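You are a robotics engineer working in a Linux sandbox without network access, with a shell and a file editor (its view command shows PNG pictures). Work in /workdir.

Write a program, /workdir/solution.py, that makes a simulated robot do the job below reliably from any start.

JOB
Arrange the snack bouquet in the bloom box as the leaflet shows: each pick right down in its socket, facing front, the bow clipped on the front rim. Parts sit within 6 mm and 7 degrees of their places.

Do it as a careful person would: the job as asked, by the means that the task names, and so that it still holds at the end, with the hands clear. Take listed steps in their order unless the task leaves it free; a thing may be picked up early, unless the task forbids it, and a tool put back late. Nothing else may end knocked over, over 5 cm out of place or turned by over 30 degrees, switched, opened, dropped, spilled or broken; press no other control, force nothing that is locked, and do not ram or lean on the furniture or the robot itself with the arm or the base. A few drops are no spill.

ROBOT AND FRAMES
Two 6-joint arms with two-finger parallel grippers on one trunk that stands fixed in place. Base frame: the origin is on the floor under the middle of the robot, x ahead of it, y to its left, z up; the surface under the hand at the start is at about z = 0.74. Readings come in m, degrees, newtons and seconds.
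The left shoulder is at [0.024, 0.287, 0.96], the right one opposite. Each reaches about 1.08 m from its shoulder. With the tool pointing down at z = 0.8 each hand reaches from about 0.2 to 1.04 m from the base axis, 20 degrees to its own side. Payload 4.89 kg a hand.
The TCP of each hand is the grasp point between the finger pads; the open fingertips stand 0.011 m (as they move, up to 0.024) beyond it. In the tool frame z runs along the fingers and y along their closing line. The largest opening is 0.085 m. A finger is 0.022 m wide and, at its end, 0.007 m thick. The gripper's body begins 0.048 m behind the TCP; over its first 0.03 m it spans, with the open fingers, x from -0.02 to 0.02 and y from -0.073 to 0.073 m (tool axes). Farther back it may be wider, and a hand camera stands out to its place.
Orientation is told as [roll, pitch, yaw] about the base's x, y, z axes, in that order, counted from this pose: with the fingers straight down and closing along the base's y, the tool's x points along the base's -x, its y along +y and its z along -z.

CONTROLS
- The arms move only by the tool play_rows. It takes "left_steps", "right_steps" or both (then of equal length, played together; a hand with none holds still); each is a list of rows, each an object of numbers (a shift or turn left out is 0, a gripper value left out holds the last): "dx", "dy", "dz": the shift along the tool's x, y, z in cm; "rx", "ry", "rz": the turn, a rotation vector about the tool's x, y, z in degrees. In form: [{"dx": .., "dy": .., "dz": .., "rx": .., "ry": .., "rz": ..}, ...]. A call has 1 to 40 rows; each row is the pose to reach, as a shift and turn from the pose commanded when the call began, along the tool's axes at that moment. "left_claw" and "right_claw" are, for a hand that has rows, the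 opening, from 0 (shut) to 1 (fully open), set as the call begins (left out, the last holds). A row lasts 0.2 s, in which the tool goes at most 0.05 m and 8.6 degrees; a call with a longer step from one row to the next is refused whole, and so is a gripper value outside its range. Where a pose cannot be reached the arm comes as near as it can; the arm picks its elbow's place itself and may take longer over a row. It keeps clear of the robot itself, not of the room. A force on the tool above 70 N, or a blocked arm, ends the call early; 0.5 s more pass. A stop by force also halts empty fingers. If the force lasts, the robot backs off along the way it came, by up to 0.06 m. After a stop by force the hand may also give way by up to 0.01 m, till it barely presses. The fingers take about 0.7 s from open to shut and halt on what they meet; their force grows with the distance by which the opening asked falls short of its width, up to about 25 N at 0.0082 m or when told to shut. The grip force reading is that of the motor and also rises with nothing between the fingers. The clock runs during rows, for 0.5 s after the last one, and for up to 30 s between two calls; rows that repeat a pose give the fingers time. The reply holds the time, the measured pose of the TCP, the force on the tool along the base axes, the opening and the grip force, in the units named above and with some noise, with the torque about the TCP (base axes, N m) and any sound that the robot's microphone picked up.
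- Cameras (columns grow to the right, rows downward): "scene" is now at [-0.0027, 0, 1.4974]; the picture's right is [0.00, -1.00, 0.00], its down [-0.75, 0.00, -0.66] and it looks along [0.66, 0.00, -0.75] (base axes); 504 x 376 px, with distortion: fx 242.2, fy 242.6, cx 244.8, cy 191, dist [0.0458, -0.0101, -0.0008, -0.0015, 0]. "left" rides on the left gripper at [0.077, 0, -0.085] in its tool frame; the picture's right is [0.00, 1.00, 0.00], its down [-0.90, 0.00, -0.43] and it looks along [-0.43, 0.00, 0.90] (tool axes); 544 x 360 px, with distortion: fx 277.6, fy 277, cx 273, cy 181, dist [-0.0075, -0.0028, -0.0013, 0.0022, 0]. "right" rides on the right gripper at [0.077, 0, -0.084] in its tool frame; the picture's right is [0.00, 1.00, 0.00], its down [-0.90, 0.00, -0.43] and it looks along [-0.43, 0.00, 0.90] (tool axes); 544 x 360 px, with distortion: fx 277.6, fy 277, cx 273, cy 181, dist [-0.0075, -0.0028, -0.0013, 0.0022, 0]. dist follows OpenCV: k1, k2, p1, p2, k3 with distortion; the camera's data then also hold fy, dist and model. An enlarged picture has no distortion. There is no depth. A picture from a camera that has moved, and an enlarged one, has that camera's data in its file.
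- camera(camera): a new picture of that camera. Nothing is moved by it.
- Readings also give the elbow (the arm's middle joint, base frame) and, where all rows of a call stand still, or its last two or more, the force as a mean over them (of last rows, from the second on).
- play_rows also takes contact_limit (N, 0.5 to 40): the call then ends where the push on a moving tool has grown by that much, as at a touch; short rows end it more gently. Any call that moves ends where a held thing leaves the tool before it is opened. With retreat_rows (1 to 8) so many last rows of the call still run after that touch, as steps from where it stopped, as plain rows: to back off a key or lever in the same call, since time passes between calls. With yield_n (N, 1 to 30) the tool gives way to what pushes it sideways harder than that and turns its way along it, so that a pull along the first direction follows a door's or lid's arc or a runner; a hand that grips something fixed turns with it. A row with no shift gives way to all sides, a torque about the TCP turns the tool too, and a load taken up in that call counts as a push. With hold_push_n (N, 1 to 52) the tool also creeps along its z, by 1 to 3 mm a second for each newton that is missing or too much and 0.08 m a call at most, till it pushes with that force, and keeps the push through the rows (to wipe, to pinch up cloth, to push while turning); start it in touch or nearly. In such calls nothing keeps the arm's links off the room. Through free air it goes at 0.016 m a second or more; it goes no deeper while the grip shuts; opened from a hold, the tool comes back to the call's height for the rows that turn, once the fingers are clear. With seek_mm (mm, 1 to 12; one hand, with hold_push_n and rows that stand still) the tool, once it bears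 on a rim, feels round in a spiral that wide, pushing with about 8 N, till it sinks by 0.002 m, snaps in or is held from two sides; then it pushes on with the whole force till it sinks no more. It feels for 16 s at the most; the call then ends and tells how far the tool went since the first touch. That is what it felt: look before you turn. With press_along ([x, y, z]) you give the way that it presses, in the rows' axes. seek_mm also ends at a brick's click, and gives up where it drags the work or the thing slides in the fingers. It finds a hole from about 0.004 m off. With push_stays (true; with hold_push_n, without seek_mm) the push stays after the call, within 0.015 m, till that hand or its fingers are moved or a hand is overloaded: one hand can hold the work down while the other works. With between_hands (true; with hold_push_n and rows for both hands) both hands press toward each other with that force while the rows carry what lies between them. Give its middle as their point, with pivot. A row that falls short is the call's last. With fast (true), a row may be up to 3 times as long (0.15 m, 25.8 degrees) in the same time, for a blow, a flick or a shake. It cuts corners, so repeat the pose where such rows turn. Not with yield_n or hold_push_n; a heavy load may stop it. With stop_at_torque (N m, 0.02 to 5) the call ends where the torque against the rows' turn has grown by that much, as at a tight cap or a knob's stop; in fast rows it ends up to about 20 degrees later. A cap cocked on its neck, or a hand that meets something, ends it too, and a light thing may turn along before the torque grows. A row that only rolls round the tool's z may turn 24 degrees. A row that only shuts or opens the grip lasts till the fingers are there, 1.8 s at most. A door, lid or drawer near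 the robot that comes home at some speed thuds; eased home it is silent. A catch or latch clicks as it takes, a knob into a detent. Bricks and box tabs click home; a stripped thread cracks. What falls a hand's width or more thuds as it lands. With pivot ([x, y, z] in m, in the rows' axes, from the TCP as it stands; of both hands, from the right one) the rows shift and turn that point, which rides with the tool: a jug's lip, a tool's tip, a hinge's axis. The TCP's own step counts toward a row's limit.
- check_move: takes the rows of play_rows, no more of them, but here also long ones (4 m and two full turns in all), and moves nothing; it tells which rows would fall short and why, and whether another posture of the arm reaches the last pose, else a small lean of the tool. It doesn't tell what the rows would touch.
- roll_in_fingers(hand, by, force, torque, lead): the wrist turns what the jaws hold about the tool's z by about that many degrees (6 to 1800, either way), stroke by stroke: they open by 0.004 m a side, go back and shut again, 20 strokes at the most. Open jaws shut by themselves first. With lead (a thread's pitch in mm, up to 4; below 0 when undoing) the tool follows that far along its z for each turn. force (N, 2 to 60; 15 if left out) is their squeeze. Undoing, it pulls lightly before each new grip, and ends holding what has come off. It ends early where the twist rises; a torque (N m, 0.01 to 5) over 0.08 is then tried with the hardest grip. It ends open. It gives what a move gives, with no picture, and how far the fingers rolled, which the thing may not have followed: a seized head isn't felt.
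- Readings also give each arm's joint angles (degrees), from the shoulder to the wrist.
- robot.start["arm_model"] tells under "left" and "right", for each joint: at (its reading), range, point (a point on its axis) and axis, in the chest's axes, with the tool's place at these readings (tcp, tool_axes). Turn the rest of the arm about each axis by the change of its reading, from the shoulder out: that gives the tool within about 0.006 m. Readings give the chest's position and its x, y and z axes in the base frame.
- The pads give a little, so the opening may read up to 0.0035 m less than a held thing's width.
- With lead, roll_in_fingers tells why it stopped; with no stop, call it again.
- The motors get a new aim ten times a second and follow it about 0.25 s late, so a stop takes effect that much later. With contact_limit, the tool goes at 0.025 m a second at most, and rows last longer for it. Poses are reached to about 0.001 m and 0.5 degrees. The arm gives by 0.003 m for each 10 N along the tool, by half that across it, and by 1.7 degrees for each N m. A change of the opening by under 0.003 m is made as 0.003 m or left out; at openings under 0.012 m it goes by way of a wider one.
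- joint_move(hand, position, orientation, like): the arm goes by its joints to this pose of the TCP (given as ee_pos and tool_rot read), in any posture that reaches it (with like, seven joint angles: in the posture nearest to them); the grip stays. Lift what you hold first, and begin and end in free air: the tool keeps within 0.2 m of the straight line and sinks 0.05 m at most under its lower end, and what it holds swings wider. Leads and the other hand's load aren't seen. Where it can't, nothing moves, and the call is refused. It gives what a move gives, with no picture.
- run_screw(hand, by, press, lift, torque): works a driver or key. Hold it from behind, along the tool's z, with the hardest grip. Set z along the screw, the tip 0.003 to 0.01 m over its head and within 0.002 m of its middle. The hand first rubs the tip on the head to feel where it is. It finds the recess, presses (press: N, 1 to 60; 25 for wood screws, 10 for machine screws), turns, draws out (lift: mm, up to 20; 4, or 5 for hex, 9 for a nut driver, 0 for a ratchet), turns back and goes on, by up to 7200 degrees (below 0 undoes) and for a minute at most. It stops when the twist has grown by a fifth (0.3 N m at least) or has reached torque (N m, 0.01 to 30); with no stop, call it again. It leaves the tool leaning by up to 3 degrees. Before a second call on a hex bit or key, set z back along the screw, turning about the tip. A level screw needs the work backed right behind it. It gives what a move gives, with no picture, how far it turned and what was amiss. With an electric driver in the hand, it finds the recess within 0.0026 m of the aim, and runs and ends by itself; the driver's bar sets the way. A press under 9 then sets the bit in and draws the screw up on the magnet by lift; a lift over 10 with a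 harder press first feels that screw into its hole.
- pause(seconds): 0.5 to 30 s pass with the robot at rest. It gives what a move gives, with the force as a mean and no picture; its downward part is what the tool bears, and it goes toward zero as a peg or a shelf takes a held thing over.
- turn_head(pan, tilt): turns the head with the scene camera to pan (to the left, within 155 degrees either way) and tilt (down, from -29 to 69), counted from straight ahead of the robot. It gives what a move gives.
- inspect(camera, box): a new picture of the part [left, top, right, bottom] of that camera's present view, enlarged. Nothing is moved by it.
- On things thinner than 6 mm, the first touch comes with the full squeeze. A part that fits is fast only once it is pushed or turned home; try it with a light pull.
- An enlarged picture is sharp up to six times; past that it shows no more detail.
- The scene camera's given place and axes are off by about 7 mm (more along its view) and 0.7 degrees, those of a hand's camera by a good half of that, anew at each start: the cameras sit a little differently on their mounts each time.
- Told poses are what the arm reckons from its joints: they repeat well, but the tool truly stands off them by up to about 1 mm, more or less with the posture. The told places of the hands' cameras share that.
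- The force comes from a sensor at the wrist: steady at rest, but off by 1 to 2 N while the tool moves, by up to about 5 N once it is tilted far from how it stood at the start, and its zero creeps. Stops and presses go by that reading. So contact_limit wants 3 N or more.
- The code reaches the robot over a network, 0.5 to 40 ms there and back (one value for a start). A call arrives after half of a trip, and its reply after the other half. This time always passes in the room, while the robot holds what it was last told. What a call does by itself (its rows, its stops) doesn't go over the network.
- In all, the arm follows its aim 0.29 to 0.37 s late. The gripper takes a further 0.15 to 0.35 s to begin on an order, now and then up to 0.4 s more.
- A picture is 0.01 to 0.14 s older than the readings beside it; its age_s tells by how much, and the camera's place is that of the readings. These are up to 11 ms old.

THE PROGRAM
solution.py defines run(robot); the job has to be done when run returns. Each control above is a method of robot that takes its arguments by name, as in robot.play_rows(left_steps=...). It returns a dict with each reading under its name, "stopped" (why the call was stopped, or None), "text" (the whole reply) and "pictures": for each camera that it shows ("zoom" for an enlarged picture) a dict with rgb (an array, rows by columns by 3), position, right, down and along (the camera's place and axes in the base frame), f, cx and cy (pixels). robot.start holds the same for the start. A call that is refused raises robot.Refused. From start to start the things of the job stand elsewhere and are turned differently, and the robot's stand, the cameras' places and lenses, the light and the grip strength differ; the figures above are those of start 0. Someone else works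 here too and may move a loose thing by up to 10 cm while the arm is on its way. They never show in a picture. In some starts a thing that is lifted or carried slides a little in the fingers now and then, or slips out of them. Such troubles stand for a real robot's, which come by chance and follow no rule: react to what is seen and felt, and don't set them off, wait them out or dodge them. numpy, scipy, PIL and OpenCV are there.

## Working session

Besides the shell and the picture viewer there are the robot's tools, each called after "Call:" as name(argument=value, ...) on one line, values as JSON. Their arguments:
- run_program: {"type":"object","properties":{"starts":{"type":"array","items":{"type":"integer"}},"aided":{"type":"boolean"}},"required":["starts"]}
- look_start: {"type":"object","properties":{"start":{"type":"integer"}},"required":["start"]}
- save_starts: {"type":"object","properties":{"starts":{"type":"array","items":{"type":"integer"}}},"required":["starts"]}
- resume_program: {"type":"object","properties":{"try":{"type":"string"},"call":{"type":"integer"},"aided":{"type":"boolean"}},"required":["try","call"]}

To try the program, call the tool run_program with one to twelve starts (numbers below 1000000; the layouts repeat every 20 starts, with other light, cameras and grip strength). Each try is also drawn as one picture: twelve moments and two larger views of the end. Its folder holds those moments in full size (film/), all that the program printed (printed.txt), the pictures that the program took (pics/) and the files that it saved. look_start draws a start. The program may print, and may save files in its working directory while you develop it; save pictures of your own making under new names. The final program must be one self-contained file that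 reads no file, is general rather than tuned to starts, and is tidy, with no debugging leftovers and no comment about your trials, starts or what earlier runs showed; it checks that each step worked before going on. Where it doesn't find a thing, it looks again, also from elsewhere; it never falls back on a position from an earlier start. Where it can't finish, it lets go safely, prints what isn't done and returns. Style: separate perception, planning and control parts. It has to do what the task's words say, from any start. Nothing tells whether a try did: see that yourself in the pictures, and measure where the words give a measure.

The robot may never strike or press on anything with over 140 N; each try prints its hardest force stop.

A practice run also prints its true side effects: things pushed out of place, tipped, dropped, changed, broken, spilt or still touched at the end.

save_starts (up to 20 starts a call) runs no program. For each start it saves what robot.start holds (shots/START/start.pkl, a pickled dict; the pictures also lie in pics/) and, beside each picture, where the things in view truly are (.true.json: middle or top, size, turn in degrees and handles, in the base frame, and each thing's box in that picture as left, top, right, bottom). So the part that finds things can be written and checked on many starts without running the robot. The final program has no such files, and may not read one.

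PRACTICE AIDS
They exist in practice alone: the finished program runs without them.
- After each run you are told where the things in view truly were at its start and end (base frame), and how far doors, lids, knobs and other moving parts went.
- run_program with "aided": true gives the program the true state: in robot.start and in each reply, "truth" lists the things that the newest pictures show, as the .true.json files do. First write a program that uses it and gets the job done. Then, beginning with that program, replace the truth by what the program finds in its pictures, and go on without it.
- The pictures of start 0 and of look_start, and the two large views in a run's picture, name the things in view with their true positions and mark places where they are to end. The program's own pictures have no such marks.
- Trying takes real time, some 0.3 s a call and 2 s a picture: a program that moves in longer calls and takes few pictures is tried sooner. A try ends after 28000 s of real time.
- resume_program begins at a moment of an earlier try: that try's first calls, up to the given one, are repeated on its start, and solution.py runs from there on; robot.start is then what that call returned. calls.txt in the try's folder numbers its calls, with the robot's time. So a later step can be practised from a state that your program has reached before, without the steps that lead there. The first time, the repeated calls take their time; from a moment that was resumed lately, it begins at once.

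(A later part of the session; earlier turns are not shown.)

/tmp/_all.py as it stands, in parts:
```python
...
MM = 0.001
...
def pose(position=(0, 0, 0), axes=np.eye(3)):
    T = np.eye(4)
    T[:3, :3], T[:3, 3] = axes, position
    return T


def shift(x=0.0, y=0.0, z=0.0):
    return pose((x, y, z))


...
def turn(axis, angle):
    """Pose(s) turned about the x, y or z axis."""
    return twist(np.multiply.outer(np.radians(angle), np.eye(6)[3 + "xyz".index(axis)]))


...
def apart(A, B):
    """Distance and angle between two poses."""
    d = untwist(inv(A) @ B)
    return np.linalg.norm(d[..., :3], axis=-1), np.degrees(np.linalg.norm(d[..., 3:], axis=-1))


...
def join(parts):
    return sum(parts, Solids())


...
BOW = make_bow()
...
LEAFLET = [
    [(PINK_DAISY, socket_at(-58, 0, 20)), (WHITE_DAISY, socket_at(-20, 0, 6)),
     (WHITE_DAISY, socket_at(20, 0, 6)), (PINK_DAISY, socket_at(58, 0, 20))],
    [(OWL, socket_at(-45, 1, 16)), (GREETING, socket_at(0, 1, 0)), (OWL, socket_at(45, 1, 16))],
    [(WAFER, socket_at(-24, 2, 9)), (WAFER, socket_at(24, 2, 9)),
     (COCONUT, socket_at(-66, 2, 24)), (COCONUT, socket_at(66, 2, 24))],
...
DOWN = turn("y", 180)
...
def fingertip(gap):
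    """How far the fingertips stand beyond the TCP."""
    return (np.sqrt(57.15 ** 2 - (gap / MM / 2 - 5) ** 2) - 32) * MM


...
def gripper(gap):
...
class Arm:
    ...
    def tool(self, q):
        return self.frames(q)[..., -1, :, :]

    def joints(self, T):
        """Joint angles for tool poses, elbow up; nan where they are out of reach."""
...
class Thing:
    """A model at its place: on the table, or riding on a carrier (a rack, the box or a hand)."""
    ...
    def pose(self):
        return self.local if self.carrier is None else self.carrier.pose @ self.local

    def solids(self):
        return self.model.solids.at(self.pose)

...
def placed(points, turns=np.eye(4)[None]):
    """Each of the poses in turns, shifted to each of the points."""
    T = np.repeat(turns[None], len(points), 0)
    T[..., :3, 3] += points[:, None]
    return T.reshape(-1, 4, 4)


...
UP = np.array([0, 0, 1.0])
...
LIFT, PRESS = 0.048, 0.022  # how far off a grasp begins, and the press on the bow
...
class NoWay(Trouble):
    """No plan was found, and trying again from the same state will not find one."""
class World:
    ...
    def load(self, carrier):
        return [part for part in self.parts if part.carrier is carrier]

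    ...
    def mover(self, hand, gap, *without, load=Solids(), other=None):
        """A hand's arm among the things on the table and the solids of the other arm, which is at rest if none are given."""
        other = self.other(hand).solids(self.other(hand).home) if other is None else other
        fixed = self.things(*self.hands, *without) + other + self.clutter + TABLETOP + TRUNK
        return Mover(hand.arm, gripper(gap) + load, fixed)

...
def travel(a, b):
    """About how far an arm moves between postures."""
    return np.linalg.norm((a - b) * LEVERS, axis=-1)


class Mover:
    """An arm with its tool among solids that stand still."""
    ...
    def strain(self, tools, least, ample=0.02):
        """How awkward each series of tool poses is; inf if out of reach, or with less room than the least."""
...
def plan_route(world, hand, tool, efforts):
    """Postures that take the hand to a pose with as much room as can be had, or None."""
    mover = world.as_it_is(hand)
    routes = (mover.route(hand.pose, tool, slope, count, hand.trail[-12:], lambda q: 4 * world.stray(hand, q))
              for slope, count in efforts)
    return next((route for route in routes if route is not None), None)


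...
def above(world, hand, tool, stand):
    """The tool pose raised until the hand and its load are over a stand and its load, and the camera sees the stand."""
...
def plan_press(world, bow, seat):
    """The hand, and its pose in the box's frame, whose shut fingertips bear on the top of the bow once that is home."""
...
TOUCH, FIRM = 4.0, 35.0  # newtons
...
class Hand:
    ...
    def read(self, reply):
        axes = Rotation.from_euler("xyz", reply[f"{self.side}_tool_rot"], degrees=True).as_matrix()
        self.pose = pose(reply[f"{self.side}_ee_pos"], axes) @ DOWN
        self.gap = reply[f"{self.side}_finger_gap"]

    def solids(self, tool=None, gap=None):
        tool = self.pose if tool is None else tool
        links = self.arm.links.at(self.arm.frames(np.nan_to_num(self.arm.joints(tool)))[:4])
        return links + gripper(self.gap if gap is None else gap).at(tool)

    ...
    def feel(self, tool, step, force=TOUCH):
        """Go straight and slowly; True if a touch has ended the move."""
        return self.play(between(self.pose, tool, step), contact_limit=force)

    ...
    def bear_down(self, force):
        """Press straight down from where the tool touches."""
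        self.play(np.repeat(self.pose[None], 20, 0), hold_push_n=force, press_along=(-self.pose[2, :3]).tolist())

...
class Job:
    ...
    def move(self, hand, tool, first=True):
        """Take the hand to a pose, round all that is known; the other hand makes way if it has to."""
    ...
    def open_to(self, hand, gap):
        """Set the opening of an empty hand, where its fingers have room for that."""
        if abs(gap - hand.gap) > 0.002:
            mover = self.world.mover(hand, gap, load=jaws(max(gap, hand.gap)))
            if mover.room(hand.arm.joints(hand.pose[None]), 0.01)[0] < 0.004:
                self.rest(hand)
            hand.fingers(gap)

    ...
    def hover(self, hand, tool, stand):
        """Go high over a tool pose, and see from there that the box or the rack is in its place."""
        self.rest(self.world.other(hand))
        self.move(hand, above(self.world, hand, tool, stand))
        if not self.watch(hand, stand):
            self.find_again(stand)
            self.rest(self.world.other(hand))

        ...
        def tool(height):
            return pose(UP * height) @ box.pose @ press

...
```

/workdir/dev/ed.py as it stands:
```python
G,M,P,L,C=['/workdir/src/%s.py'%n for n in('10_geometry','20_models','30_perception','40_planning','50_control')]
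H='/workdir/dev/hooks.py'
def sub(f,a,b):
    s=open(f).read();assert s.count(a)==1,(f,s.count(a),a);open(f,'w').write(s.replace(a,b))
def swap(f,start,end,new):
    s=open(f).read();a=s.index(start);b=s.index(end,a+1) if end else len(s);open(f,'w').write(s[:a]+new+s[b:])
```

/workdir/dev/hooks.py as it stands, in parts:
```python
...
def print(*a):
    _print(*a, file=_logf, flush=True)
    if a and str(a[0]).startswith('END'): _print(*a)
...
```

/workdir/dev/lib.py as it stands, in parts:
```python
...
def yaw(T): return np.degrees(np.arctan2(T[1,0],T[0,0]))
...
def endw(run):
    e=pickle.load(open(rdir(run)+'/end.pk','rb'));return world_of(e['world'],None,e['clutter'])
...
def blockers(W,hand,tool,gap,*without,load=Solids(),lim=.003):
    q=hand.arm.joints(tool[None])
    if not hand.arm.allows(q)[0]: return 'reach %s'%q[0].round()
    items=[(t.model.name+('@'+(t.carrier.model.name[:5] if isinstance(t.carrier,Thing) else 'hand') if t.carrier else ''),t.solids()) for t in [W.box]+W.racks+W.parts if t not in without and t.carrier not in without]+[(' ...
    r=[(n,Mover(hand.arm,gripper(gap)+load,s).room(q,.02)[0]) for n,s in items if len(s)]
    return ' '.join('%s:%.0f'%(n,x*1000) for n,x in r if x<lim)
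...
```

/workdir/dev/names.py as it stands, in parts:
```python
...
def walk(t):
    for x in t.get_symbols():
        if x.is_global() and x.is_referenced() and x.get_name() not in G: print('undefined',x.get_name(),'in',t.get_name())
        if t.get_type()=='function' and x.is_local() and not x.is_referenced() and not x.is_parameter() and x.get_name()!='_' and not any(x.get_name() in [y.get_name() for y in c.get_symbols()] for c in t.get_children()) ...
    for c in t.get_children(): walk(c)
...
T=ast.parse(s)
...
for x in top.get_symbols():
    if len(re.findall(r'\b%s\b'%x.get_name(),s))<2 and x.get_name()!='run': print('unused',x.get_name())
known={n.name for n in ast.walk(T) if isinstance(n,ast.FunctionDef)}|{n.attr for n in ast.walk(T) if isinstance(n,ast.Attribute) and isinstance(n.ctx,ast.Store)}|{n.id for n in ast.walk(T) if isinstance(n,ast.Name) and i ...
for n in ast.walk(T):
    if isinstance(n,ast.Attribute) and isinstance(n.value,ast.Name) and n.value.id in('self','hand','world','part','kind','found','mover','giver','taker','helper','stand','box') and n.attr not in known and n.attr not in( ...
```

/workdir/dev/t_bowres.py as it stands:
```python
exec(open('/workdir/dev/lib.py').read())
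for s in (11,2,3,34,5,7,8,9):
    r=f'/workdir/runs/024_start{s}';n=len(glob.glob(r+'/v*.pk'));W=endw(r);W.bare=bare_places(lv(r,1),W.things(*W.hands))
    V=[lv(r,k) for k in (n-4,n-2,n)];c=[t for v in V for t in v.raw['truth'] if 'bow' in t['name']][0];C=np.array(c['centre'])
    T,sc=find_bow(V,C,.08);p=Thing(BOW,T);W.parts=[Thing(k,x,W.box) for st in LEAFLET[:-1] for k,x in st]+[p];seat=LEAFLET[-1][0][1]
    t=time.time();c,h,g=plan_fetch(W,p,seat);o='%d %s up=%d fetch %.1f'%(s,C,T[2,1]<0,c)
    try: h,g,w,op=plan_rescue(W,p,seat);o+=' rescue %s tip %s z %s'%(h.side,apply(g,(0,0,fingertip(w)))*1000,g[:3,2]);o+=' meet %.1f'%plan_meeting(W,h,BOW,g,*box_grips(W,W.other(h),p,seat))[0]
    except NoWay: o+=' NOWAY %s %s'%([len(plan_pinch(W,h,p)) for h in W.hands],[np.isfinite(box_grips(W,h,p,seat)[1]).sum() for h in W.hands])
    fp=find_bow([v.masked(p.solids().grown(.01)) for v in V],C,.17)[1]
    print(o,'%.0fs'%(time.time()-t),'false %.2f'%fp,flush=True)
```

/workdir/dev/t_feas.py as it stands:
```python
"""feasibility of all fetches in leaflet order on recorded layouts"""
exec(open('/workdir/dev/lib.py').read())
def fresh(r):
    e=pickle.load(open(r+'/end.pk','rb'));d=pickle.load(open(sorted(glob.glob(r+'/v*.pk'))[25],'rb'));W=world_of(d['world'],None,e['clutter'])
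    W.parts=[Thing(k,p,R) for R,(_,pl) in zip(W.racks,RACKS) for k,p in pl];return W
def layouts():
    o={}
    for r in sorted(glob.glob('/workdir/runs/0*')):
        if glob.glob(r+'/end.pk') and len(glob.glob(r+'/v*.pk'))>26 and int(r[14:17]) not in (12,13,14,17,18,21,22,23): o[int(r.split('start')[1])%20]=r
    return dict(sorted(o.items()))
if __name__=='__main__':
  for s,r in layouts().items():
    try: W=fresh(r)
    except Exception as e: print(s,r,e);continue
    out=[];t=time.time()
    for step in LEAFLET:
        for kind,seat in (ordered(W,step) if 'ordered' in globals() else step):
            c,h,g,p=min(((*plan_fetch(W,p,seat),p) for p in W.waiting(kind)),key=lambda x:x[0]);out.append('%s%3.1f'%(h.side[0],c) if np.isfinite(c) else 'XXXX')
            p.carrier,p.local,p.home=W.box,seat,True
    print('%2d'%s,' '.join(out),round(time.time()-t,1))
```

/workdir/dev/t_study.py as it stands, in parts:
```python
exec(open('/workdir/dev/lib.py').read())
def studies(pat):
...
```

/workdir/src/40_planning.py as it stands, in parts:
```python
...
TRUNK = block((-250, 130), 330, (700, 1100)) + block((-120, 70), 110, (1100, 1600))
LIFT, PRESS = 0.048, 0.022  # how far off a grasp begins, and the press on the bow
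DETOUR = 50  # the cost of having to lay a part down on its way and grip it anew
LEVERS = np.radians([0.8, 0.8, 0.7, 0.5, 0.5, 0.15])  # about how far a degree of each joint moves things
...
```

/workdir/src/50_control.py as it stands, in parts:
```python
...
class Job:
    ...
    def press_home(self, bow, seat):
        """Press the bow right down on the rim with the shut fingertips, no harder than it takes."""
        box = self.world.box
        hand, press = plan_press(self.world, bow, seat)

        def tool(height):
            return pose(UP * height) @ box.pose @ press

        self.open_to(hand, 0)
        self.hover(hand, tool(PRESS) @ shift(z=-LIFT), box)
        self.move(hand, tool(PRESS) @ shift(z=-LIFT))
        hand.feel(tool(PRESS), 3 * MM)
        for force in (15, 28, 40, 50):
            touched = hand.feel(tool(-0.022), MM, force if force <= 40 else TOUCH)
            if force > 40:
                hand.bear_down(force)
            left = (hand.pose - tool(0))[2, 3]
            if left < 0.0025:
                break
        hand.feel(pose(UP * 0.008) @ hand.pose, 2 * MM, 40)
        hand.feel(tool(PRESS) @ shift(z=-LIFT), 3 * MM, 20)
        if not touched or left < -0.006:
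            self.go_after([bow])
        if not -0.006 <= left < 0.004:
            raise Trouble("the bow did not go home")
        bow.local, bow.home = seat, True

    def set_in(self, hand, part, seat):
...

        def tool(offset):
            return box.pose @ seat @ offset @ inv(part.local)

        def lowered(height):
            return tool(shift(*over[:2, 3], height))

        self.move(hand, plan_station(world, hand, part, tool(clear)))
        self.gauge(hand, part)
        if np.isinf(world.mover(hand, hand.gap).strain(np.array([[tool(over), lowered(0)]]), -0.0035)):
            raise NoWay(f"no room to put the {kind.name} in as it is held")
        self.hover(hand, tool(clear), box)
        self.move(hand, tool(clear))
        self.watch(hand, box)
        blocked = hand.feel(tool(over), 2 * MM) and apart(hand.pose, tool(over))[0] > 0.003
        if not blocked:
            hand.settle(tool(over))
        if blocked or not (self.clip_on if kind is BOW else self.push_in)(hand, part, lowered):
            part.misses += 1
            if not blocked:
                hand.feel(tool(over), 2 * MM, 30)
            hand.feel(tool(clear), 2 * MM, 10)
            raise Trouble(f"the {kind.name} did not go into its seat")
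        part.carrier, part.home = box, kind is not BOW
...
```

```bash
cd /workdir && sed -i "/unused local/d; s/and x.get_name()!='run'/and x.get_name()!='run' and not hasattr(builtins,x.get_name())/; s/x.get_name() not in G:/x.get_name() not in G|{'JOB'}:/; s/in('max','min','sum')/in('max','min','sum','astype')/" dev/names.py
sed -i "s/except NoWay: o+=' NOWAY %s %s'%(/except TypeError: o+=' drag %s'%((plan_drag(W,p) or [0,0,None])[2],)+' NOWAY %s %s'%(/; s/for s in (11,2,3,34,5,7,8,9)/for s in (5,7,8,9)/" dev/t_bowres.py
(timeout 550 python3 dev/t_carry.py 0 3 > /tmp/carry.txt 2>&1 &) ; timeout 550 python3 dev/t_bowres.py 2>&1 | tail -12
cat > dev/t_press.py <<'E'
exec(open('/workdir/dev/t_feas.py').read().split("if __name__")[0])
for s,r in list(layouts().items())+[(13,'025_start13')]:
    W=fresh(r) if '/' in r else endw(r);seat=LEAFLET[-1][0][1]
    bow=Thing(BOW,seat@shift(z=.012),W.box);W.parts=[Thing(k,x,W.box) for st in LEAFLET[:-1] for k,x in st]+[bow];t=time.time()
    try: h,press=plan_press(W,bow,seat)
    except NoWay: print(s,'NOWAY');continue
    h.gap=0;T=pose(UP*PRESS)@W.box.pose@press@shift(z=-LIFT);A=above(W,h,T,W.box);o=[]
    for X in (A,T):
        R=plan_route(W,h,X,[(0.15,120),(0.1,300)]);o.append(None if R is None else len(R));h.pose=X
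    print(s,h.side,'lean %.0f'%np.degrees(np.arccos(-press[2,2])),press[:3,1].round(1),o,(A-T)[:3,3],blockers(W,h,T,0),'|',blockers(W,h,T@shift(z=LIFT),0),'|',blockers(W,h,W.box.pose@press,0,bow),'%.1fs'%(time.time()-t))
E
python3 dev/t_press.py; sleep 100; cat /tmp/carry.txt
```

```text
5 [0.41 0.09 0.75] up=1 fetch 5.7 drag [-0.06 -0.06  0.  ] NOWAY [0, 0] [np.int64(91), np.int64(73)] 4s false 0.00
7 [ 0.54 -0.05  0.75] up=0 fetch inf rescue right tip [ 0.24 -1.99 -8.  ] z [ 0.12 -0.99  0.  ] meet 4.4 4s false 0.00
8 [ 0.55 -0.17  0.75] up=1 fetch 13.6 drag [-0.07  0.04  0.  ] NOWAY [0, 0] [np.int64(56), np.int64(112)] 4s false 0.00
9 [ 0.53 -0.15  0.75] up=0 fetch inf rescue right tip [ 0.21 -1.99 -8.  ] z [ 0.1  -0.96  0.26] meet 4.8 4s false 0.00
0 right lean 63 [0.  0.5 0.9] [2, 2] [-0.04 -0.08  0.2 ]  | white daisy@bloom:-0 white daisy@bloom:-0 |  0.1s
1 left lean 63 [0.  0.5 0.9] [2, 2] [-0.04  0.    0.2 ]  | white daisy@bloom:-0 white daisy@bloom:-0 |  0.1s
2 left lean 63 [0.  0.5 0.9] [2, 3] [-0.04  0.04  0.2 ]  | white daisy@bloom:-0 white daisy@bloom:-0 |  0.2s
3 right lean 63 [-0.  -0.5 -0.9] [2, 2] [-0.04  0.    0.2 ]  | white daisy@bloom:-0 white daisy@bloom:-0 |  0.1s
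4 right lean 63 [-0.  -0.5 -0.9] [2, 2] [ 0.   -0.04  0.2 ]  | white daisy@bloom:-0 white daisy@bloom:-0 |  0.1s
5 right lean 63 [0.  0.5 0.9] [2, 2] [0.   0.04 0.2 ]  | white daisy@bloom:-0 white daisy@bloom:-0 |  0.1s
6 right lean 56 [ 1. -0. -0.] [2, 2] [ 0.08 -0.12  0.18]  | white daisy@bloom:-1 white daisy@bloom:-1 | white daisy@bloom:2 white daisy@bloom:2 0.1s
7 left lean 64 [0.2 0.5 0.9] [2, 2] [0.  0.  0.2]  | white daisy@bloom:-0 white daisy@bloom:-0 | bloom box:2 0.1s
8 right lean 63 [-0.  -0.5 -0.9] [2, 2] [-0.04  0.    0.2 ]  | white daisy@bloom:-0 white daisy@bloom:-0 |  0.1s
9 right lean 63 [-0.  -0.5 -0.9] [2, 2] [-0.04  0.    0.2 ]  | white daisy@bloom:-0 white daisy@bloom:-0 |  0.1s
10 right lean 63 [0.  0.5 0.9] [2, 2] [ 0.   -0.04  0.2 ]  | white daisy@bloom:-0 white daisy@bloom:-0 |  0.1s
11 left lean 63 [0.  0.5 0.9] [2, 2] [-0.04  0.    0.2 ]  | white daisy@bloom:-0 white daisy@bloom:-0 |  0.1s
12 left lean 64 [-0.2 -0.5 -0.9] [2, 2] [-0.04  0.08  0.2 ]  | white daisy@bloom:-0 white daisy@bloom:-0 | bloom box:2 0.1s
13 NOWAY
14 right lean 50 [-0.2  0.7  0.7] [2, 2] [-0.12 -0.04  0.17]  | white daisy@bloom:-3 white daisy@bloom:-3 | bloom box:2 white daisy@bloom:2 0.1s
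15 left lean 63 [-0.  -0.5 -0.9] [2, 2] [0.   0.04 0.2 ]  | white daisy@bloom:-0 white daisy@bloom:-0 |  0.1s
16 right lean 63 [-0.  -0.5 -0.9] [2, 2] [ 0.   -0.04  0.2 ]  | white daisy@bloom:-0 white daisy@bloom:-0 |  0.1s
17 right lean 63 [0.  0.5 0.9] [2, 2] [-0.04 -0.04  0.2 ]  | white daisy@bloom:-0 white daisy@bloom:-0 |  0.1s
18 left lean 63 [0.  0.5 0.9] [2, 2] [0.   0.04 0.2 ]  | white daisy@bloom:-0 white daisy@bloom:-0 |  0.1s
19 left lean 63 [-0.  -0.5 -0.9] [2, 2] [0.   0.04 0.2 ]  | white daisy@bloom:-0 white daisy@bloom:-0 |  0.1s
13 NOWAY
 0 [] 12 len 0.91 
  gauge [1.6 2.  1.6 1.9 1.6 1.7 2.6 1.6 1.6 1.6 1.6 1.6 2.4 2.  1.8] 
  h [ 6  6 10  6  6  6 10  6  6  6  6  6  6  6 10] stray [0 0 0 0 0 0 0 2 0 0 3 0 0 1 0] z [11 20 16 21 18 20 34 40 34 33 29 27 39 36 32]
 3 [] 15 len 0.90 
  gauge [2.  1.7 2.  2.9 1.7 1.9 1.7 1.7 1.5 1.5 1.5 1.8 1.5 1.5 1.6] 
  h [ 6  6  6  6  6  6 10  6  6  6  6  6 10  6 10] stray [0 0 0 0 0 0 0 0 0 3 0 1 0 0 0] z [18 14 14 17 23 20 20 26 24 34 24 31 39 32 32]
 6 [] 18 len 0.94 
  gauge [1.9 1.8 1.9 2.7 1.9 2.  1.8 1.6 1.6 1.6 2.9 1.6 1.7 1.6 2.6] 
  h [ 6  6  6  6  6  6 10  6  6  6  6  6  6  6 17] stray [0 0 0 0 0 0 0 0 0 0 2 0 0 4 0] z [10 20 16 16 29 20 31 30 31 30 34 26 35 37 32]
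 9 [] 11 len 0.87 
  gauge [2.2 1.9 2.  2.5 1.7 1.8 2.  1.6 1.6 1.9 1.7 1.6 2.  1.6 1.6] 
  h [ 6  6  6  6  6  6  6  6  6  6 10  6  6  6 10] stray [0 0 0 0 0 0 0 0 0 3 0 1 0 0 0] z [16 14 14 19 17 20 20 26 29 32 28 27 34 38 32]
12 [] 11 len 0.94 
  gauge [1.7 1.8 1.7 2.1 1.7 1.7 1.7 1.7 1.7 1.6 1.9 1.5 1.8 2.2 3.8] 
  h [ 6  6  6  6  6  6  6  6  6  6  6 10  6  6 17] stray [0 0 0 0 0 0 0 0 0 1 0 0 0 0 0] z [19 24 19 17 32 20 20 26 26 24 26 24 29 29 34]
15 [] 11 len 0.94 
  gauge [1.8 1.7 1.8 2.1 1.7 1.8 1.7 1.6 1.7 1.6 1.7 1.6 1.6 1.9 2.4] 
  h [ 6  6  6 10  6 10  6 10  6  6  6  6  6  6 17] stray [0 0 0 0 0 0 0 0 0 0 0 0 0 0 0] z [17 18 14 15 26 20 20 26 24 24 33 30 29 29 54]
18 [] 12 len 0.90 
  gauge [2.  1.8 2.3 2.1 1.8 1.8 1.8 1.8 1.7 1.8 1.9 1.6 1.7 1.9 2.4] 
  h [ 6  6  6  6 10  6  6  6  6  6 10 10  6  6 10] stray [0 0 0 0 0 0 0 0 0 0 0 0 0 0 0] z [16 14 15 20 29 20 20 26 26 26 25 26 35 31 32]
```

```bash
cd /workdir && cat > /tmp/t.py <<'E'
exec(open('/workdir/dev/lib.py').read())
W=endw('025_start13');seat=LEAFLET[-1][0][1];box=W.box
print(box.pose[:3,3],yaw(box.pose),[(r.pose[:3,3],yaw(r.pose)) for r in W.racks])
bow=Thing(BOW,seat@shift(z=.012),W.box);W.parts=[Thing(k,x,W.box) for st in LEAFLET[:-1] for k,x in st]+[bow]
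for lean,roll,spin in itertools.product(range(21,64,7),(0,),(0,90,180,270)):
    P=seat @ shift(0, -0.005, 0.0007) @ turn("y", roll) @ turn("x", lean)@ shift(y=0.011 if spin % 180 else 0.007) @ turn("z", spin) @ DOWN @ shift(z=-fingertip(0))
    for h in W.hands:
        o=[blockers(W,h,T,0,bow).replace('white daisy@bloom','wd').replace('pink daisy@bloom','pd') for T in (box.pose@P,pose(UP*PRESS)@box.pose@P,pose(UP*PRESS)@box.pose@P@shift(z=-LIFT))]
        print(lean,spin,h.side[0],' | '.join(o)[:150])
E
python3 /tmp/t.py
```

```text
[ 0.64 -0.1   0.74] 109.68316875103457 [(array([ 0.75, -0.35,  0.74]), np.float64(-85.21717705249644)), (array([0.62, 0.16, 0.74]), np.float64(-84.68276965085782))]
21 0 l bloom box:2 wd:-7 wd:-7 | wd:-5 wd:-5 | 
21 0 r bloom box:2 wd:-7 wd:-7 | wd:-5 wd:-5 | 
21 90 l bloom box:2 wd:-8 wd:-8 | wd:-6 wd:-6 | 
21 90 r reach [ 18.  51.  58.  88.  91. 178.] | reach [ 18.  50.  57.  86.  91. 178.] | reach [ 18.  51.  48.  78.  91. 178.]
21 180 l bloom box:2 wd:-7 wd:-7 | wd:-5 wd:-5 | 
21 180 r bloom box:2 wd:-7 wd:-7 | wd:-5 wd:-5 | 
21 270 l bloom box:2 wd:-8 wd:-8 wafer@bloom:-3 wafer@bloom:-3 | wd:-6 wd:-6 wafer@bloom:1 wafer@bloom:1 | 
21 270 r bloom box:2 wd:-8 wd:-8 wafer@bloom:-3 wafer@bloom:-3 | wd:-6 wd:-6 wafer@bloom:1 wafer@bloom:1 | 
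28 0 l bloom box:2 wd:-5 wd:-5 | wd:-5 wd:-5 | 
28 0 r bloom box:2 wd:-5 wd:-5 | wd:-5 wd:-5 | 
28 90 l bloom box:2 wd:-4 wd:-4 | wd:-5 wd:-5 | 
28 90 r reach [ 18.  57.  48.  76.  91. 179.] | reach [ 18.  56.  46.  74.  91. 179.] | reach [ 18.  60.  33.  64.  91. 179.]
28 180 l bloom box:2 wd:-5 wd:-5 | wd:-5 wd:-5 | 
28 180 r bloom box:2 wd:-5 wd:-5 | wd:-5 wd:-5 | 
28 270 l bloom box:2 wd:-4 wd:-4 | wd:-5 wd:-5 | 
28 270 r bloom box:2 wd:-4 wd:-4 | wd:-5 wd:-5 | 
35 0 l bloom box:3 wd:1 wd:1 | wd:-5 wd:-5 | reach [ 20.  nan  nan  nan  68. 124.]
35 0 r bloom box:3 wd:1 wd:1 | wd:-5 wd:-5 | reach [ 18.  77.   0.  42.  91. -91.]
35 90 l bloom box:3 wd:-2 wd:-2 | wd:-5 wd:-5 | reach [  20.   nan   nan   nan   68. -145.]
35 90 r reach [ 18.  64.  34.  63.  91. 179.] | reach [ 18.  63.  32.  60.  91. 179.] | reach [ 18.  76.   0.  41.  91. 179.]
35 180 l bloom box:3 wd:1 wd:1 | wd:-5 wd:-5 | reach [ 20.  nan  nan  nan  68. -56.]
35 180 r bloom box:3 wd:1 wd:1 | wd:-5 wd:-5 | reach [18. 77.  0. 42. 91. 89.]
35 270 l bloom box:3 wd:-2 wd:-2 | wd:-5 wd:-5 | reach [20. nan nan nan 68. 35.]
35 270 r bloom box:3 wd:-2 wd:-2 | wd:-5 wd:-5 | reach [18. 76.  0. 41. 91. -1.]
42 0 l reach [ 20.  82.   0.  48.  64. 122.] | reach [ 20.  nan  nan  nan  64. 122.] | reach [ 19.  nan  nan  nan  65. 121.]
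42 0 r reach [ 18.  79.   6.  43.  91. -91.] | reach [ 18.  80.   0.  38.  91. -91.] | reach [ 18.  nan  nan  nan  91. -91.]
42 90 l reach [  20.   82.    0.   48.   64. -148.] | reach [  20.   81.    0.   46.   64. -148.] | reach [  19.   nan   nan   nan   65. -149.]
42 90 r reach [ 18.  76.  11.  45.  91. 179.] | reach [ 18.  80.   0.  38.  91. 179.] | reach [ 18.  nan  nan  nan  91. 179.]
42 180 l reach [ 20.  82.   0.  48.  64. -58.] | reach [ 20.  nan  nan  nan  64. -58.] | reach [ 19.  nan  nan  nan  65. -59.]
42 180 r reach [18. 79.  6. 43. 91. 89.] | reach [18. 80.  0. 38. 91. 89.] | reach [18. nan nan nan 91. 89.]
42 270 l reach [20. 82.  0. 48. 64. 32.] | reach [20. 81.  0. 46. 64. 32.] | reach [19. nan nan nan 65. 31.]
42 270 r reach [18. 76. 11. 45. 91. -1.] | reach [18. 80.  0. 38. 91. -1.] | reach [18. nan nan nan 91. -1.]
49 0 l reach [ 19.  nan  nan  nan  62. 118.] | reach [ 19.  nan  nan  nan  62. 118.] | reach [ 18.  nan  nan  nan  63. 117.]
49 0 r reach [ 18.  nan  nan  nan  91. -91.] | reach [ 18.  nan  nan  nan  91. -91.] | reach [ 18.  nan  nan  nan  91. -91.]
49 90 l reach [  20.   nan   nan   nan   62. -152.] | reach [  20.   nan   nan   nan   62. -152.] | reach [  18.   nan   nan   nan   62. -153.]
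49 90 r reach [ 18.  nan  nan  nan  91. 179.] | reach [ 18.  nan  nan  nan  91. 179.] | reach [ 18.  nan  nan  nan  91. 179.]
49 180 l reach [ 19.  nan  nan  nan  62. -62.] | reach [ 19.  nan  nan  nan  62. -62.] | reach [ 18.  nan  nan  nan  63. -63.]
49 180 r reach [18. nan nan nan 91. 89.] | reach [18. nan nan nan 91. 89.] | reach [18. nan nan nan 91. 89.]
49 270 l reach [20. nan nan nan 62. 28.] | reach [20. nan nan nan 62. 28.] | reach [18. nan nan nan 62. 27.]
49 270 r reach [18. nan nan nan 91. -1.] | reach [18. nan nan nan 91. -1.] | reach [18. nan nan nan 91. -1.]
56 0 l reach [ 19.  nan  nan  nan  59. 114.] | reach [ 19.  nan  nan  nan  59. 114.] | reach [ 17.  nan  nan  nan  60. 113.]
56 0 r reach [ 18.  nan  nan  nan  91. -91.] | reach [ 18.  nan  nan  nan  91. -91.] | reach [ 18.  nan  nan  nan  91. -91.]
56 90 l reach [  19.   nan   nan   nan   59. -156.] | reach [  19.   nan   nan   nan   59. -156.] | reach [  17.   nan   nan   nan   60. -157.]
56 90 r reach [ 18.  nan  nan  nan  91. 179.] | reach [ 18.  nan  nan  nan  91. 179.] | reach [ 18.  nan  nan  nan  91. 179.]
56 180 l reach [ 19.  nan  nan  nan  59. -66.] | reach [ 19.  nan  nan  nan  59. -66.] | reach [ 17.  nan  nan  nan  60. -67.]
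56 180 r reach [18. nan nan nan 91. 89.] | reach [18. nan nan nan 91. 89.] | reach [18. nan nan nan 91. 89.]
56 270 l reach [19. nan nan nan 59. 24.] | reach [19. nan nan nan 59. 24.] | reach [17. nan nan nan 60. 23.]
56 270 r reach [18. nan nan nan 91. -1.] | reach [18. nan nan nan 91. -1.] | reach [18. nan nan nan 91. -1.]
63 0 l reach [ 18.  nan  nan  nan  57. 109.] | reach [ 18.  nan  nan  nan  57. 109.] | reach [ 16.  nan  nan  nan  58. 108.]
63 0 r reach [ 18.  nan  nan  nan  91. -91.] | reach [ 18.  nan  nan  nan  91. -91.] | reach [ 18.  nan  nan  nan  91. -91.]
63 90 l reach [  18.   nan   nan   nan   57. -161.] | reach [  18.   nan   nan   nan   57. -161.] | reach [  16.   nan   nan   nan   58. -162.]
63 90 r reach [ 18.  nan  nan  nan  91. 179.] | reach [ 18.  nan  nan  nan  91. 179.] | reach [ 18.  nan  nan  nan  91. 179.]
63 180 l reach [ 18.  nan  nan  nan  57. -71.] | reach [ 18.  nan  nan  nan  57. -71.] | reach [ 16.  nan  nan  nan  58. -72.]
63 180 r reach [18. nan nan nan 91. 89.] | reach [18. nan nan nan 91. 89.] | reach [18. nan nan nan 91. 89.]
63 270 l reach [18. nan nan nan 57. 19.] | reach [18. nan nan nan 57. 19.] | reach [16. nan nan nan 58. 18.]
63 270 r reach [18. nan nan nan 91. -1.] | reach [18. nan nan nan 91. -1.] | reach [18. nan nan nan 91. -1.]
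```

```bash
cd /workdir && grep -n -A18 'def plan_press' dev/src_run025/40_planning.py; grep -n -A30 'def press_home' dev/src_run025/50_control.py; for d in runs/0{19,20,21,22,23,24,25}*; do [ -f $d/log.txt ] && grep -B7 -A12 'press_home bow' $d/log.txt | grep 'touch\|press_home' | sed 's/  */ /g; s/ c[0-9]* / /;s/gap.*//' | cut -c1-70 | head -7 | sed "s#^#$(basename $d) #"; done | awk '{print}' | head -90
```

```text
313:def plan_press(world, bow, seat):
314-    """The hand, and its pose in the box's frame, whose shut fingertips bear on the top of the bow once that is home."""
315-    box, options = world.box, list(itertools.product(range(28, 64, 7), (0, -12, 12), (0, 90, 180, 270)))
316-    presses = np.array([seat @ shift(0, -0.005, 0.0007) @ turn("y", roll) @ turn("x", lean)
317-                        @ shift(y=0.011 if spin % 180 else 0.007) @ turn("z", spin) @ DOWN @ shift(z=-fingertip(0))
318-                        for lean, roll, spin in options])
319-    series = box.pose @ np.stack([pose(UP * height) @ presses for height in (0, 0.015, 0.03)], 1)
320-    picks = join(part.solids() for part in world.load(box) if part is not bow)
321-    costs = np.array([world.mover(hand, 0, box).strain(series, 0.002)
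322-                      + Mover(hand.arm, gripper(0), picks).strain(series, -0.005, 0.008)
323-                      + 0.5 * np.nan_to_num(travel(hand.arm.joints(series[:, 0]), hand.arm.joints(hand.pose)))
324-                      + [abs(roll) / 12 for _, roll, _ in options] for hand in world.hands])
325-    if np.isinf(costs.min()):
326-        raise NoWay("no room to press the bow down")
327-    side, k = np.unravel_index(costs.argmin(), costs.shape)
328-    return world.hands[side], presses[k]
329-
330-
331-def plan_pinch(world, hand, part):
531:    def press_home(self, bow, seat):
532-        """Press the bow right down on the rim with the shut fingertips, no harder than it takes."""
533-        box = self.world.box
534-        hand, press = plan_press(self.world, bow, seat)
535-
536-        def tool(height):
537-            return pose(UP * height) @ box.pose @ press
538-
539-        hand.fingers(FULL_GAP)
540-        self.hover(hand, tool(0.03), box)
541-        hand.fingers(0)
542-        self.move(hand, tool(0.03))
543-        for force in (15, 28, 40, 50):
544-            touched = hand.feel(tool(-0.022), MM, force if force <= 40 else TOUCH)
545-            if force > 40:
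546-                hand.bear_down(force)
547-            left = (hand.pose - tool(0))[2, 3]
548-            if left < 0.0025:
549-                break
550-        hand.feel(tool(0.03), 3 * MM, 40)
551-        if not touched or left < -0.006:
552-            self.go_after([bow])
553-        if not -0.006 <= left < 0.004:
554-            raise Trouble("the bow did not go home")
555-        bow.local, bow.home = seat, True
556-
557-    def set_in(self, hand, part, seat):
558-        """Take the held part to its seat and let it go there."""
559-        world, kind, box = self.world, part.model, self.world.box
560-        clear, over, _ = (shift(*NUDGES[part.misses % len(NUDGES)]) @ T for T in kind.way_in)
561-
024_start0  225 press_home bow
024_start0  238 touch, left [-14.52 -0.6 28.32] F [0.1, 0.7, 2.8] 
024_start0  243 touch, left [-10.23 -1.34 19.16] F [1.6, 0.9, 4.3] 
024_start1  212 press_home bow
024_start1  226 touch, left [10.18 -0.22 18.85] F [0.1, -1.8, 1.9] 
025_start10  2307 press_home bow
025_start10  2324 touch, left [ 0.54 -30.84 16. ] F [1.4, -3.7, -2.7] 
025_start10  2327 touch, left [ 0.54 -30.89 15.68] F [2.7, -5.3, -0.6] 
025_start10  2331 touch, left [ 1.42 -28.24 16.54] F [1.0, -4.1, -2.9] 
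025_start10  2332 touch, left [ 1.29 -27.72 16.68] F [1.1, -4.0, -3.8] 
025_start12  1782 press_home bow
025_start12  1812 touch, left [ 5.98 26.45 14.73] F [-3.5, 0.4, 1.2] 
025_start12  1815 touch, left [ 5.3 25.21 13.43] F [-2.9, 1.1, 1.8] 
025_start12  1820 touch, left [ 3.56 17.71 9.58] F [-4.7, 0.8, 7.4] 
025_start13  1914 press_home bow
025_start13  1923 EXC in press_home Trouble stopped in row 3 (left hand): the held
025_start13  1923 press_home bow
025_start13  1931 EXC in press_home NoWay no free way for the left hand
025_start13  1931 press_home bow
025_start13  1939 EXC in press_home NoWay no free way for the left hand
025_start13  1939 press_home bow
025_start17  2050 touch, left [-3.34 0.22 0.6 ] F [0.1, -0.3, 0.1] 
025_start17  2082 press_home bow
025_start17  2089 EXC in press_home Moved the bloom box is not where it was
025_start17  2113 press_home bow
025_start17  2164 EXC in press_home Trouble the bow did not go home
025_start17  2298 touch, left [-0.72 0.67 1.38] F [0.0, 0.1, 0.3] 
025_start17  2331 press_home bow
025_start19  1775 press_home bow
025_start19  1792 touch, left [-0.33 29.19 15.51] F [1.4, 0.6, 0.7] 
025_start19  1795 touch, left [ 0.36 28.63 15.28] F [1.8, 1.9, 1.5] 
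025_start19  1801 touch, left [-0.04 18.16 11.46] F [-1.2, 0.4, 3.8] 
025_start6  2074 touch, left [-0.94 0.11 0.38] F [0.8, 0.3, -0.9] 
025_start6  2105 press_home bow
025_start6  2128 touch, left [-17.35 -0.24 11.36] F [-1.2, 0.6, -0.5] 
```

```bash
cd /workdir && cat > /tmp/e7.py <<'E'
import sys;sys.path.insert(0,'/workdir/dev')
from ed import *
swap(L,'def plan_press','def plan_pinch','''def plan_press(world, bow, seat):
    """The hand, and its pose in the box's frame, whose shut fingertips bear on the top of the bow once that is home."""
    box, options = world.box, list(itertools.product(range(14, 64, 7), (0, -12, 12), (0, 90, 180, 270)))
    presses = np.array([seat @ shift(0, -0.005, 0.0007) @ turn("y", roll) @ turn("x", lean)
                        @ shift(y=0.011 if spin % 180 else 0.007) @ turn("z", spin) @ DOWN @ shift(z=-fingertip(0))
                        for lean, roll, spin in options])
    series = box.pose @ placed(np.outer((0, 0.5, 1), BEFORE_PRESS * UP)) @ presses[:, None]
    picks = join(part.solids() for part in world.load(box) if part is not bow)
    costs = np.array([world.mover(hand, 0, box).strain(series, 0.002)
                      + Mover(hand.arm, gripper(0), picks).strain(series, -0.011, 0.008)
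                      + world.mover(hand, 0).strain(box.pose @ pose(BEFORE_PRESS) @ presses[:, None], 0.001, 0.01)
                      + 0.5 * np.nan_to_num(travel(hand.arm.joints(series[:, 0]), hand.arm.joints(hand.pose)))
                      + [abs(roll) / 12 for _, roll, _ in options] for hand in world.hands])
    if np.isinf(costs.min()):
        raise NoWay("no room to press the bow down")
    side, k = np.unravel_index(costs.argmin(), costs.shape)
    return world.hands[side], presses[k]


''')
sub(L,'''LIFT, PRESS = 0.048, 0.022  # how far off a grasp begins, and the press on the bow
''','''LIFT = 0.048  # how far off a grasp begins
BEFORE_PRESS = np.array([0, -0.018, 0.022])  # how far off the press on the bow begins, in the box's frame
''')
sub(C,'''        def tool(height):
            return pose(UP * height) @ box.pose @ press

        self.open_to(hand, 0)
        self.hover(hand, tool(PRESS) @ shift(z=-LIFT), box)
        self.move(hand, tool(PRESS) @ shift(z=-LIFT))
        hand.feel(tool(PRESS), 3 * MM)
        for force in (15, 28, 40, 50):
            touched = hand.feel(tool(-0.022), MM, force if force <= 40 else TOUCH)
            if force > 40:
                hand.bear_down(force)
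            left = (hand.pose - tool(0))[2, 3]
''','''        def tool(offset):
            return box.pose @ pose(offset) @ press

        self.open_to(hand, 0)
        self.hover(hand, tool(BEFORE_PRESS), box)
        self.move(hand, tool(BEFORE_PRESS))
        hand.feel(tool(BEFORE_PRESS * UP), 2 * MM, 6)
        for force in (15, 28, 40, 50):
            touched = hand.feel(tool(-0.022 * UP), MM, force if force <= 40 else TOUCH)
            if force > 40:
                hand.bear_down(force)
            left = (hand.pose - box.pose @ press)[2, 3]
''')
sub(C,'hand.feel(tool(PRESS) @ shift(z=-LIFT), 3 * MM, 20)','hand.feel(tool(BEFORE_PRESS), 3 * MM, 20)')
sub(C,'''        blocked = hand.feel(tool(over), 2 * MM) and apart(hand.pose, tool(over))[0] > 0.003
''','''        blocked = all(hand.feel(tool(over), 2 * MM, force) for force in (TOUCH, 6)) and apart(hand.pose, tool(over))[0] > 0.003
''')
E
python3 /tmp/e7.py; sed -i 's/T=pose(UP\*PRESS)@W.box.pose@press@shift(z=-LIFT)/T=W.box.pose@pose(BEFORE_PRESS)@press/; s/blockers(W,h,T@shift(z=LIFT),0)/""/' dev/t_press.py; python3 dev/t_press.py | sed 's/white daisy@bloom/wd/g'; grep -n 'press_home bow' runs/025_start17/log.txt
```

```text
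0 right lean 63 [0.  0.5 0.9] [2, 2] [-0.08 -0.08  0.22]  |  |  0.1s
1 left lean 63 [0.  0.5 0.9] [2, 2] [-0.08  0.    0.22]  |  |  0.1s
2 left lean 63 [0.  0.5 0.9] [4, 2] [0.   0.   0.17]  |  |  0.2s
3 right lean 63 [-0.  -0.5 -0.9] [2, 2] [-0.08  0.    0.22]  |  |  0.1s
4 right lean 63 [-0.  -0.5 -0.9] [2, 2] [-0.04  0.    0.22]  |  |  0.1s
5 right lean 63 [0.  0.5 0.9] [2, 2] [0.   0.08 0.22]  |  |  0.2s
6 right lean 56 [ 1. -0. -0.] [2, 2] [-0.12 -0.08  0.2 ]  |  | wd:2 wd:2 0.1s
7 left lean 64 [0.2 0.5 0.9] [2, 2] [-0.04  0.04  0.22]  |  | bloom box:2 0.1s
8 right lean 63 [-0.  -0.5 -0.9] [2, 2] [-0.08  0.    0.22]  |  |  0.2s
9 right lean 63 [-0.  -0.5 -0.9] [2, 2] [-0.04  0.    0.22]  |  |  0.2s
10 right lean 63 [0.  0.5 0.9] [2, 2] [ 0.   -0.04  0.22]  |  |  0.2s
11 left lean 63 [0.  0.5 0.9] [2, 2] [-0.04  0.    0.22]  |  |  0.1s
12 left lean 64 [-0.2 -0.5 -0.9] [2, 2] [0.   0.08 0.22]  |  | bloom box:2 0.2s
13 right lean 28 [0.  0.9 0.5] [2, 3] [-0.04 -0.04  0.2 ]  |  | bloom box:2 wd:-5 wd:-5 0.1s
14 right lean 50 [-0.2  0.7  0.7] [2, 3] [-0.08 -0.08  0.21]  |  | bloom box:2 wd:2 0.2s
15 left lean 63 [-0.  -0.5 -0.9] [2, 2] [0.   0.04 0.22]  |  |  0.1s
16 right lean 63 [-0.  -0.5 -0.9] [2, 2] [ 0.   -0.04  0.22]  |  |  0.2s
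17 right lean 63 [0.  0.5 0.9] [2, 2] [ 0.   -0.04  0.22]  |  |  0.1s
18 left lean 63 [0.  0.5 0.9] [2, 2] [-0.04  0.    0.22]  |  |  0.1s
19 left lean 63 [-0.  -0.5 -0.9] [2, 2] [0.   0.08 0.22]  |  |  0.1s
13 right lean 28 [0.  0.9 0.5] [2, 3] [-0.04 -0.04  0.2 ]  |  | bloom box:2 wd:-5 wd:-5 0.1s
522: 2082 c863   press_home bow
535: 2113 c877   press_home bow
581: 2331 c956   press_home bow
```

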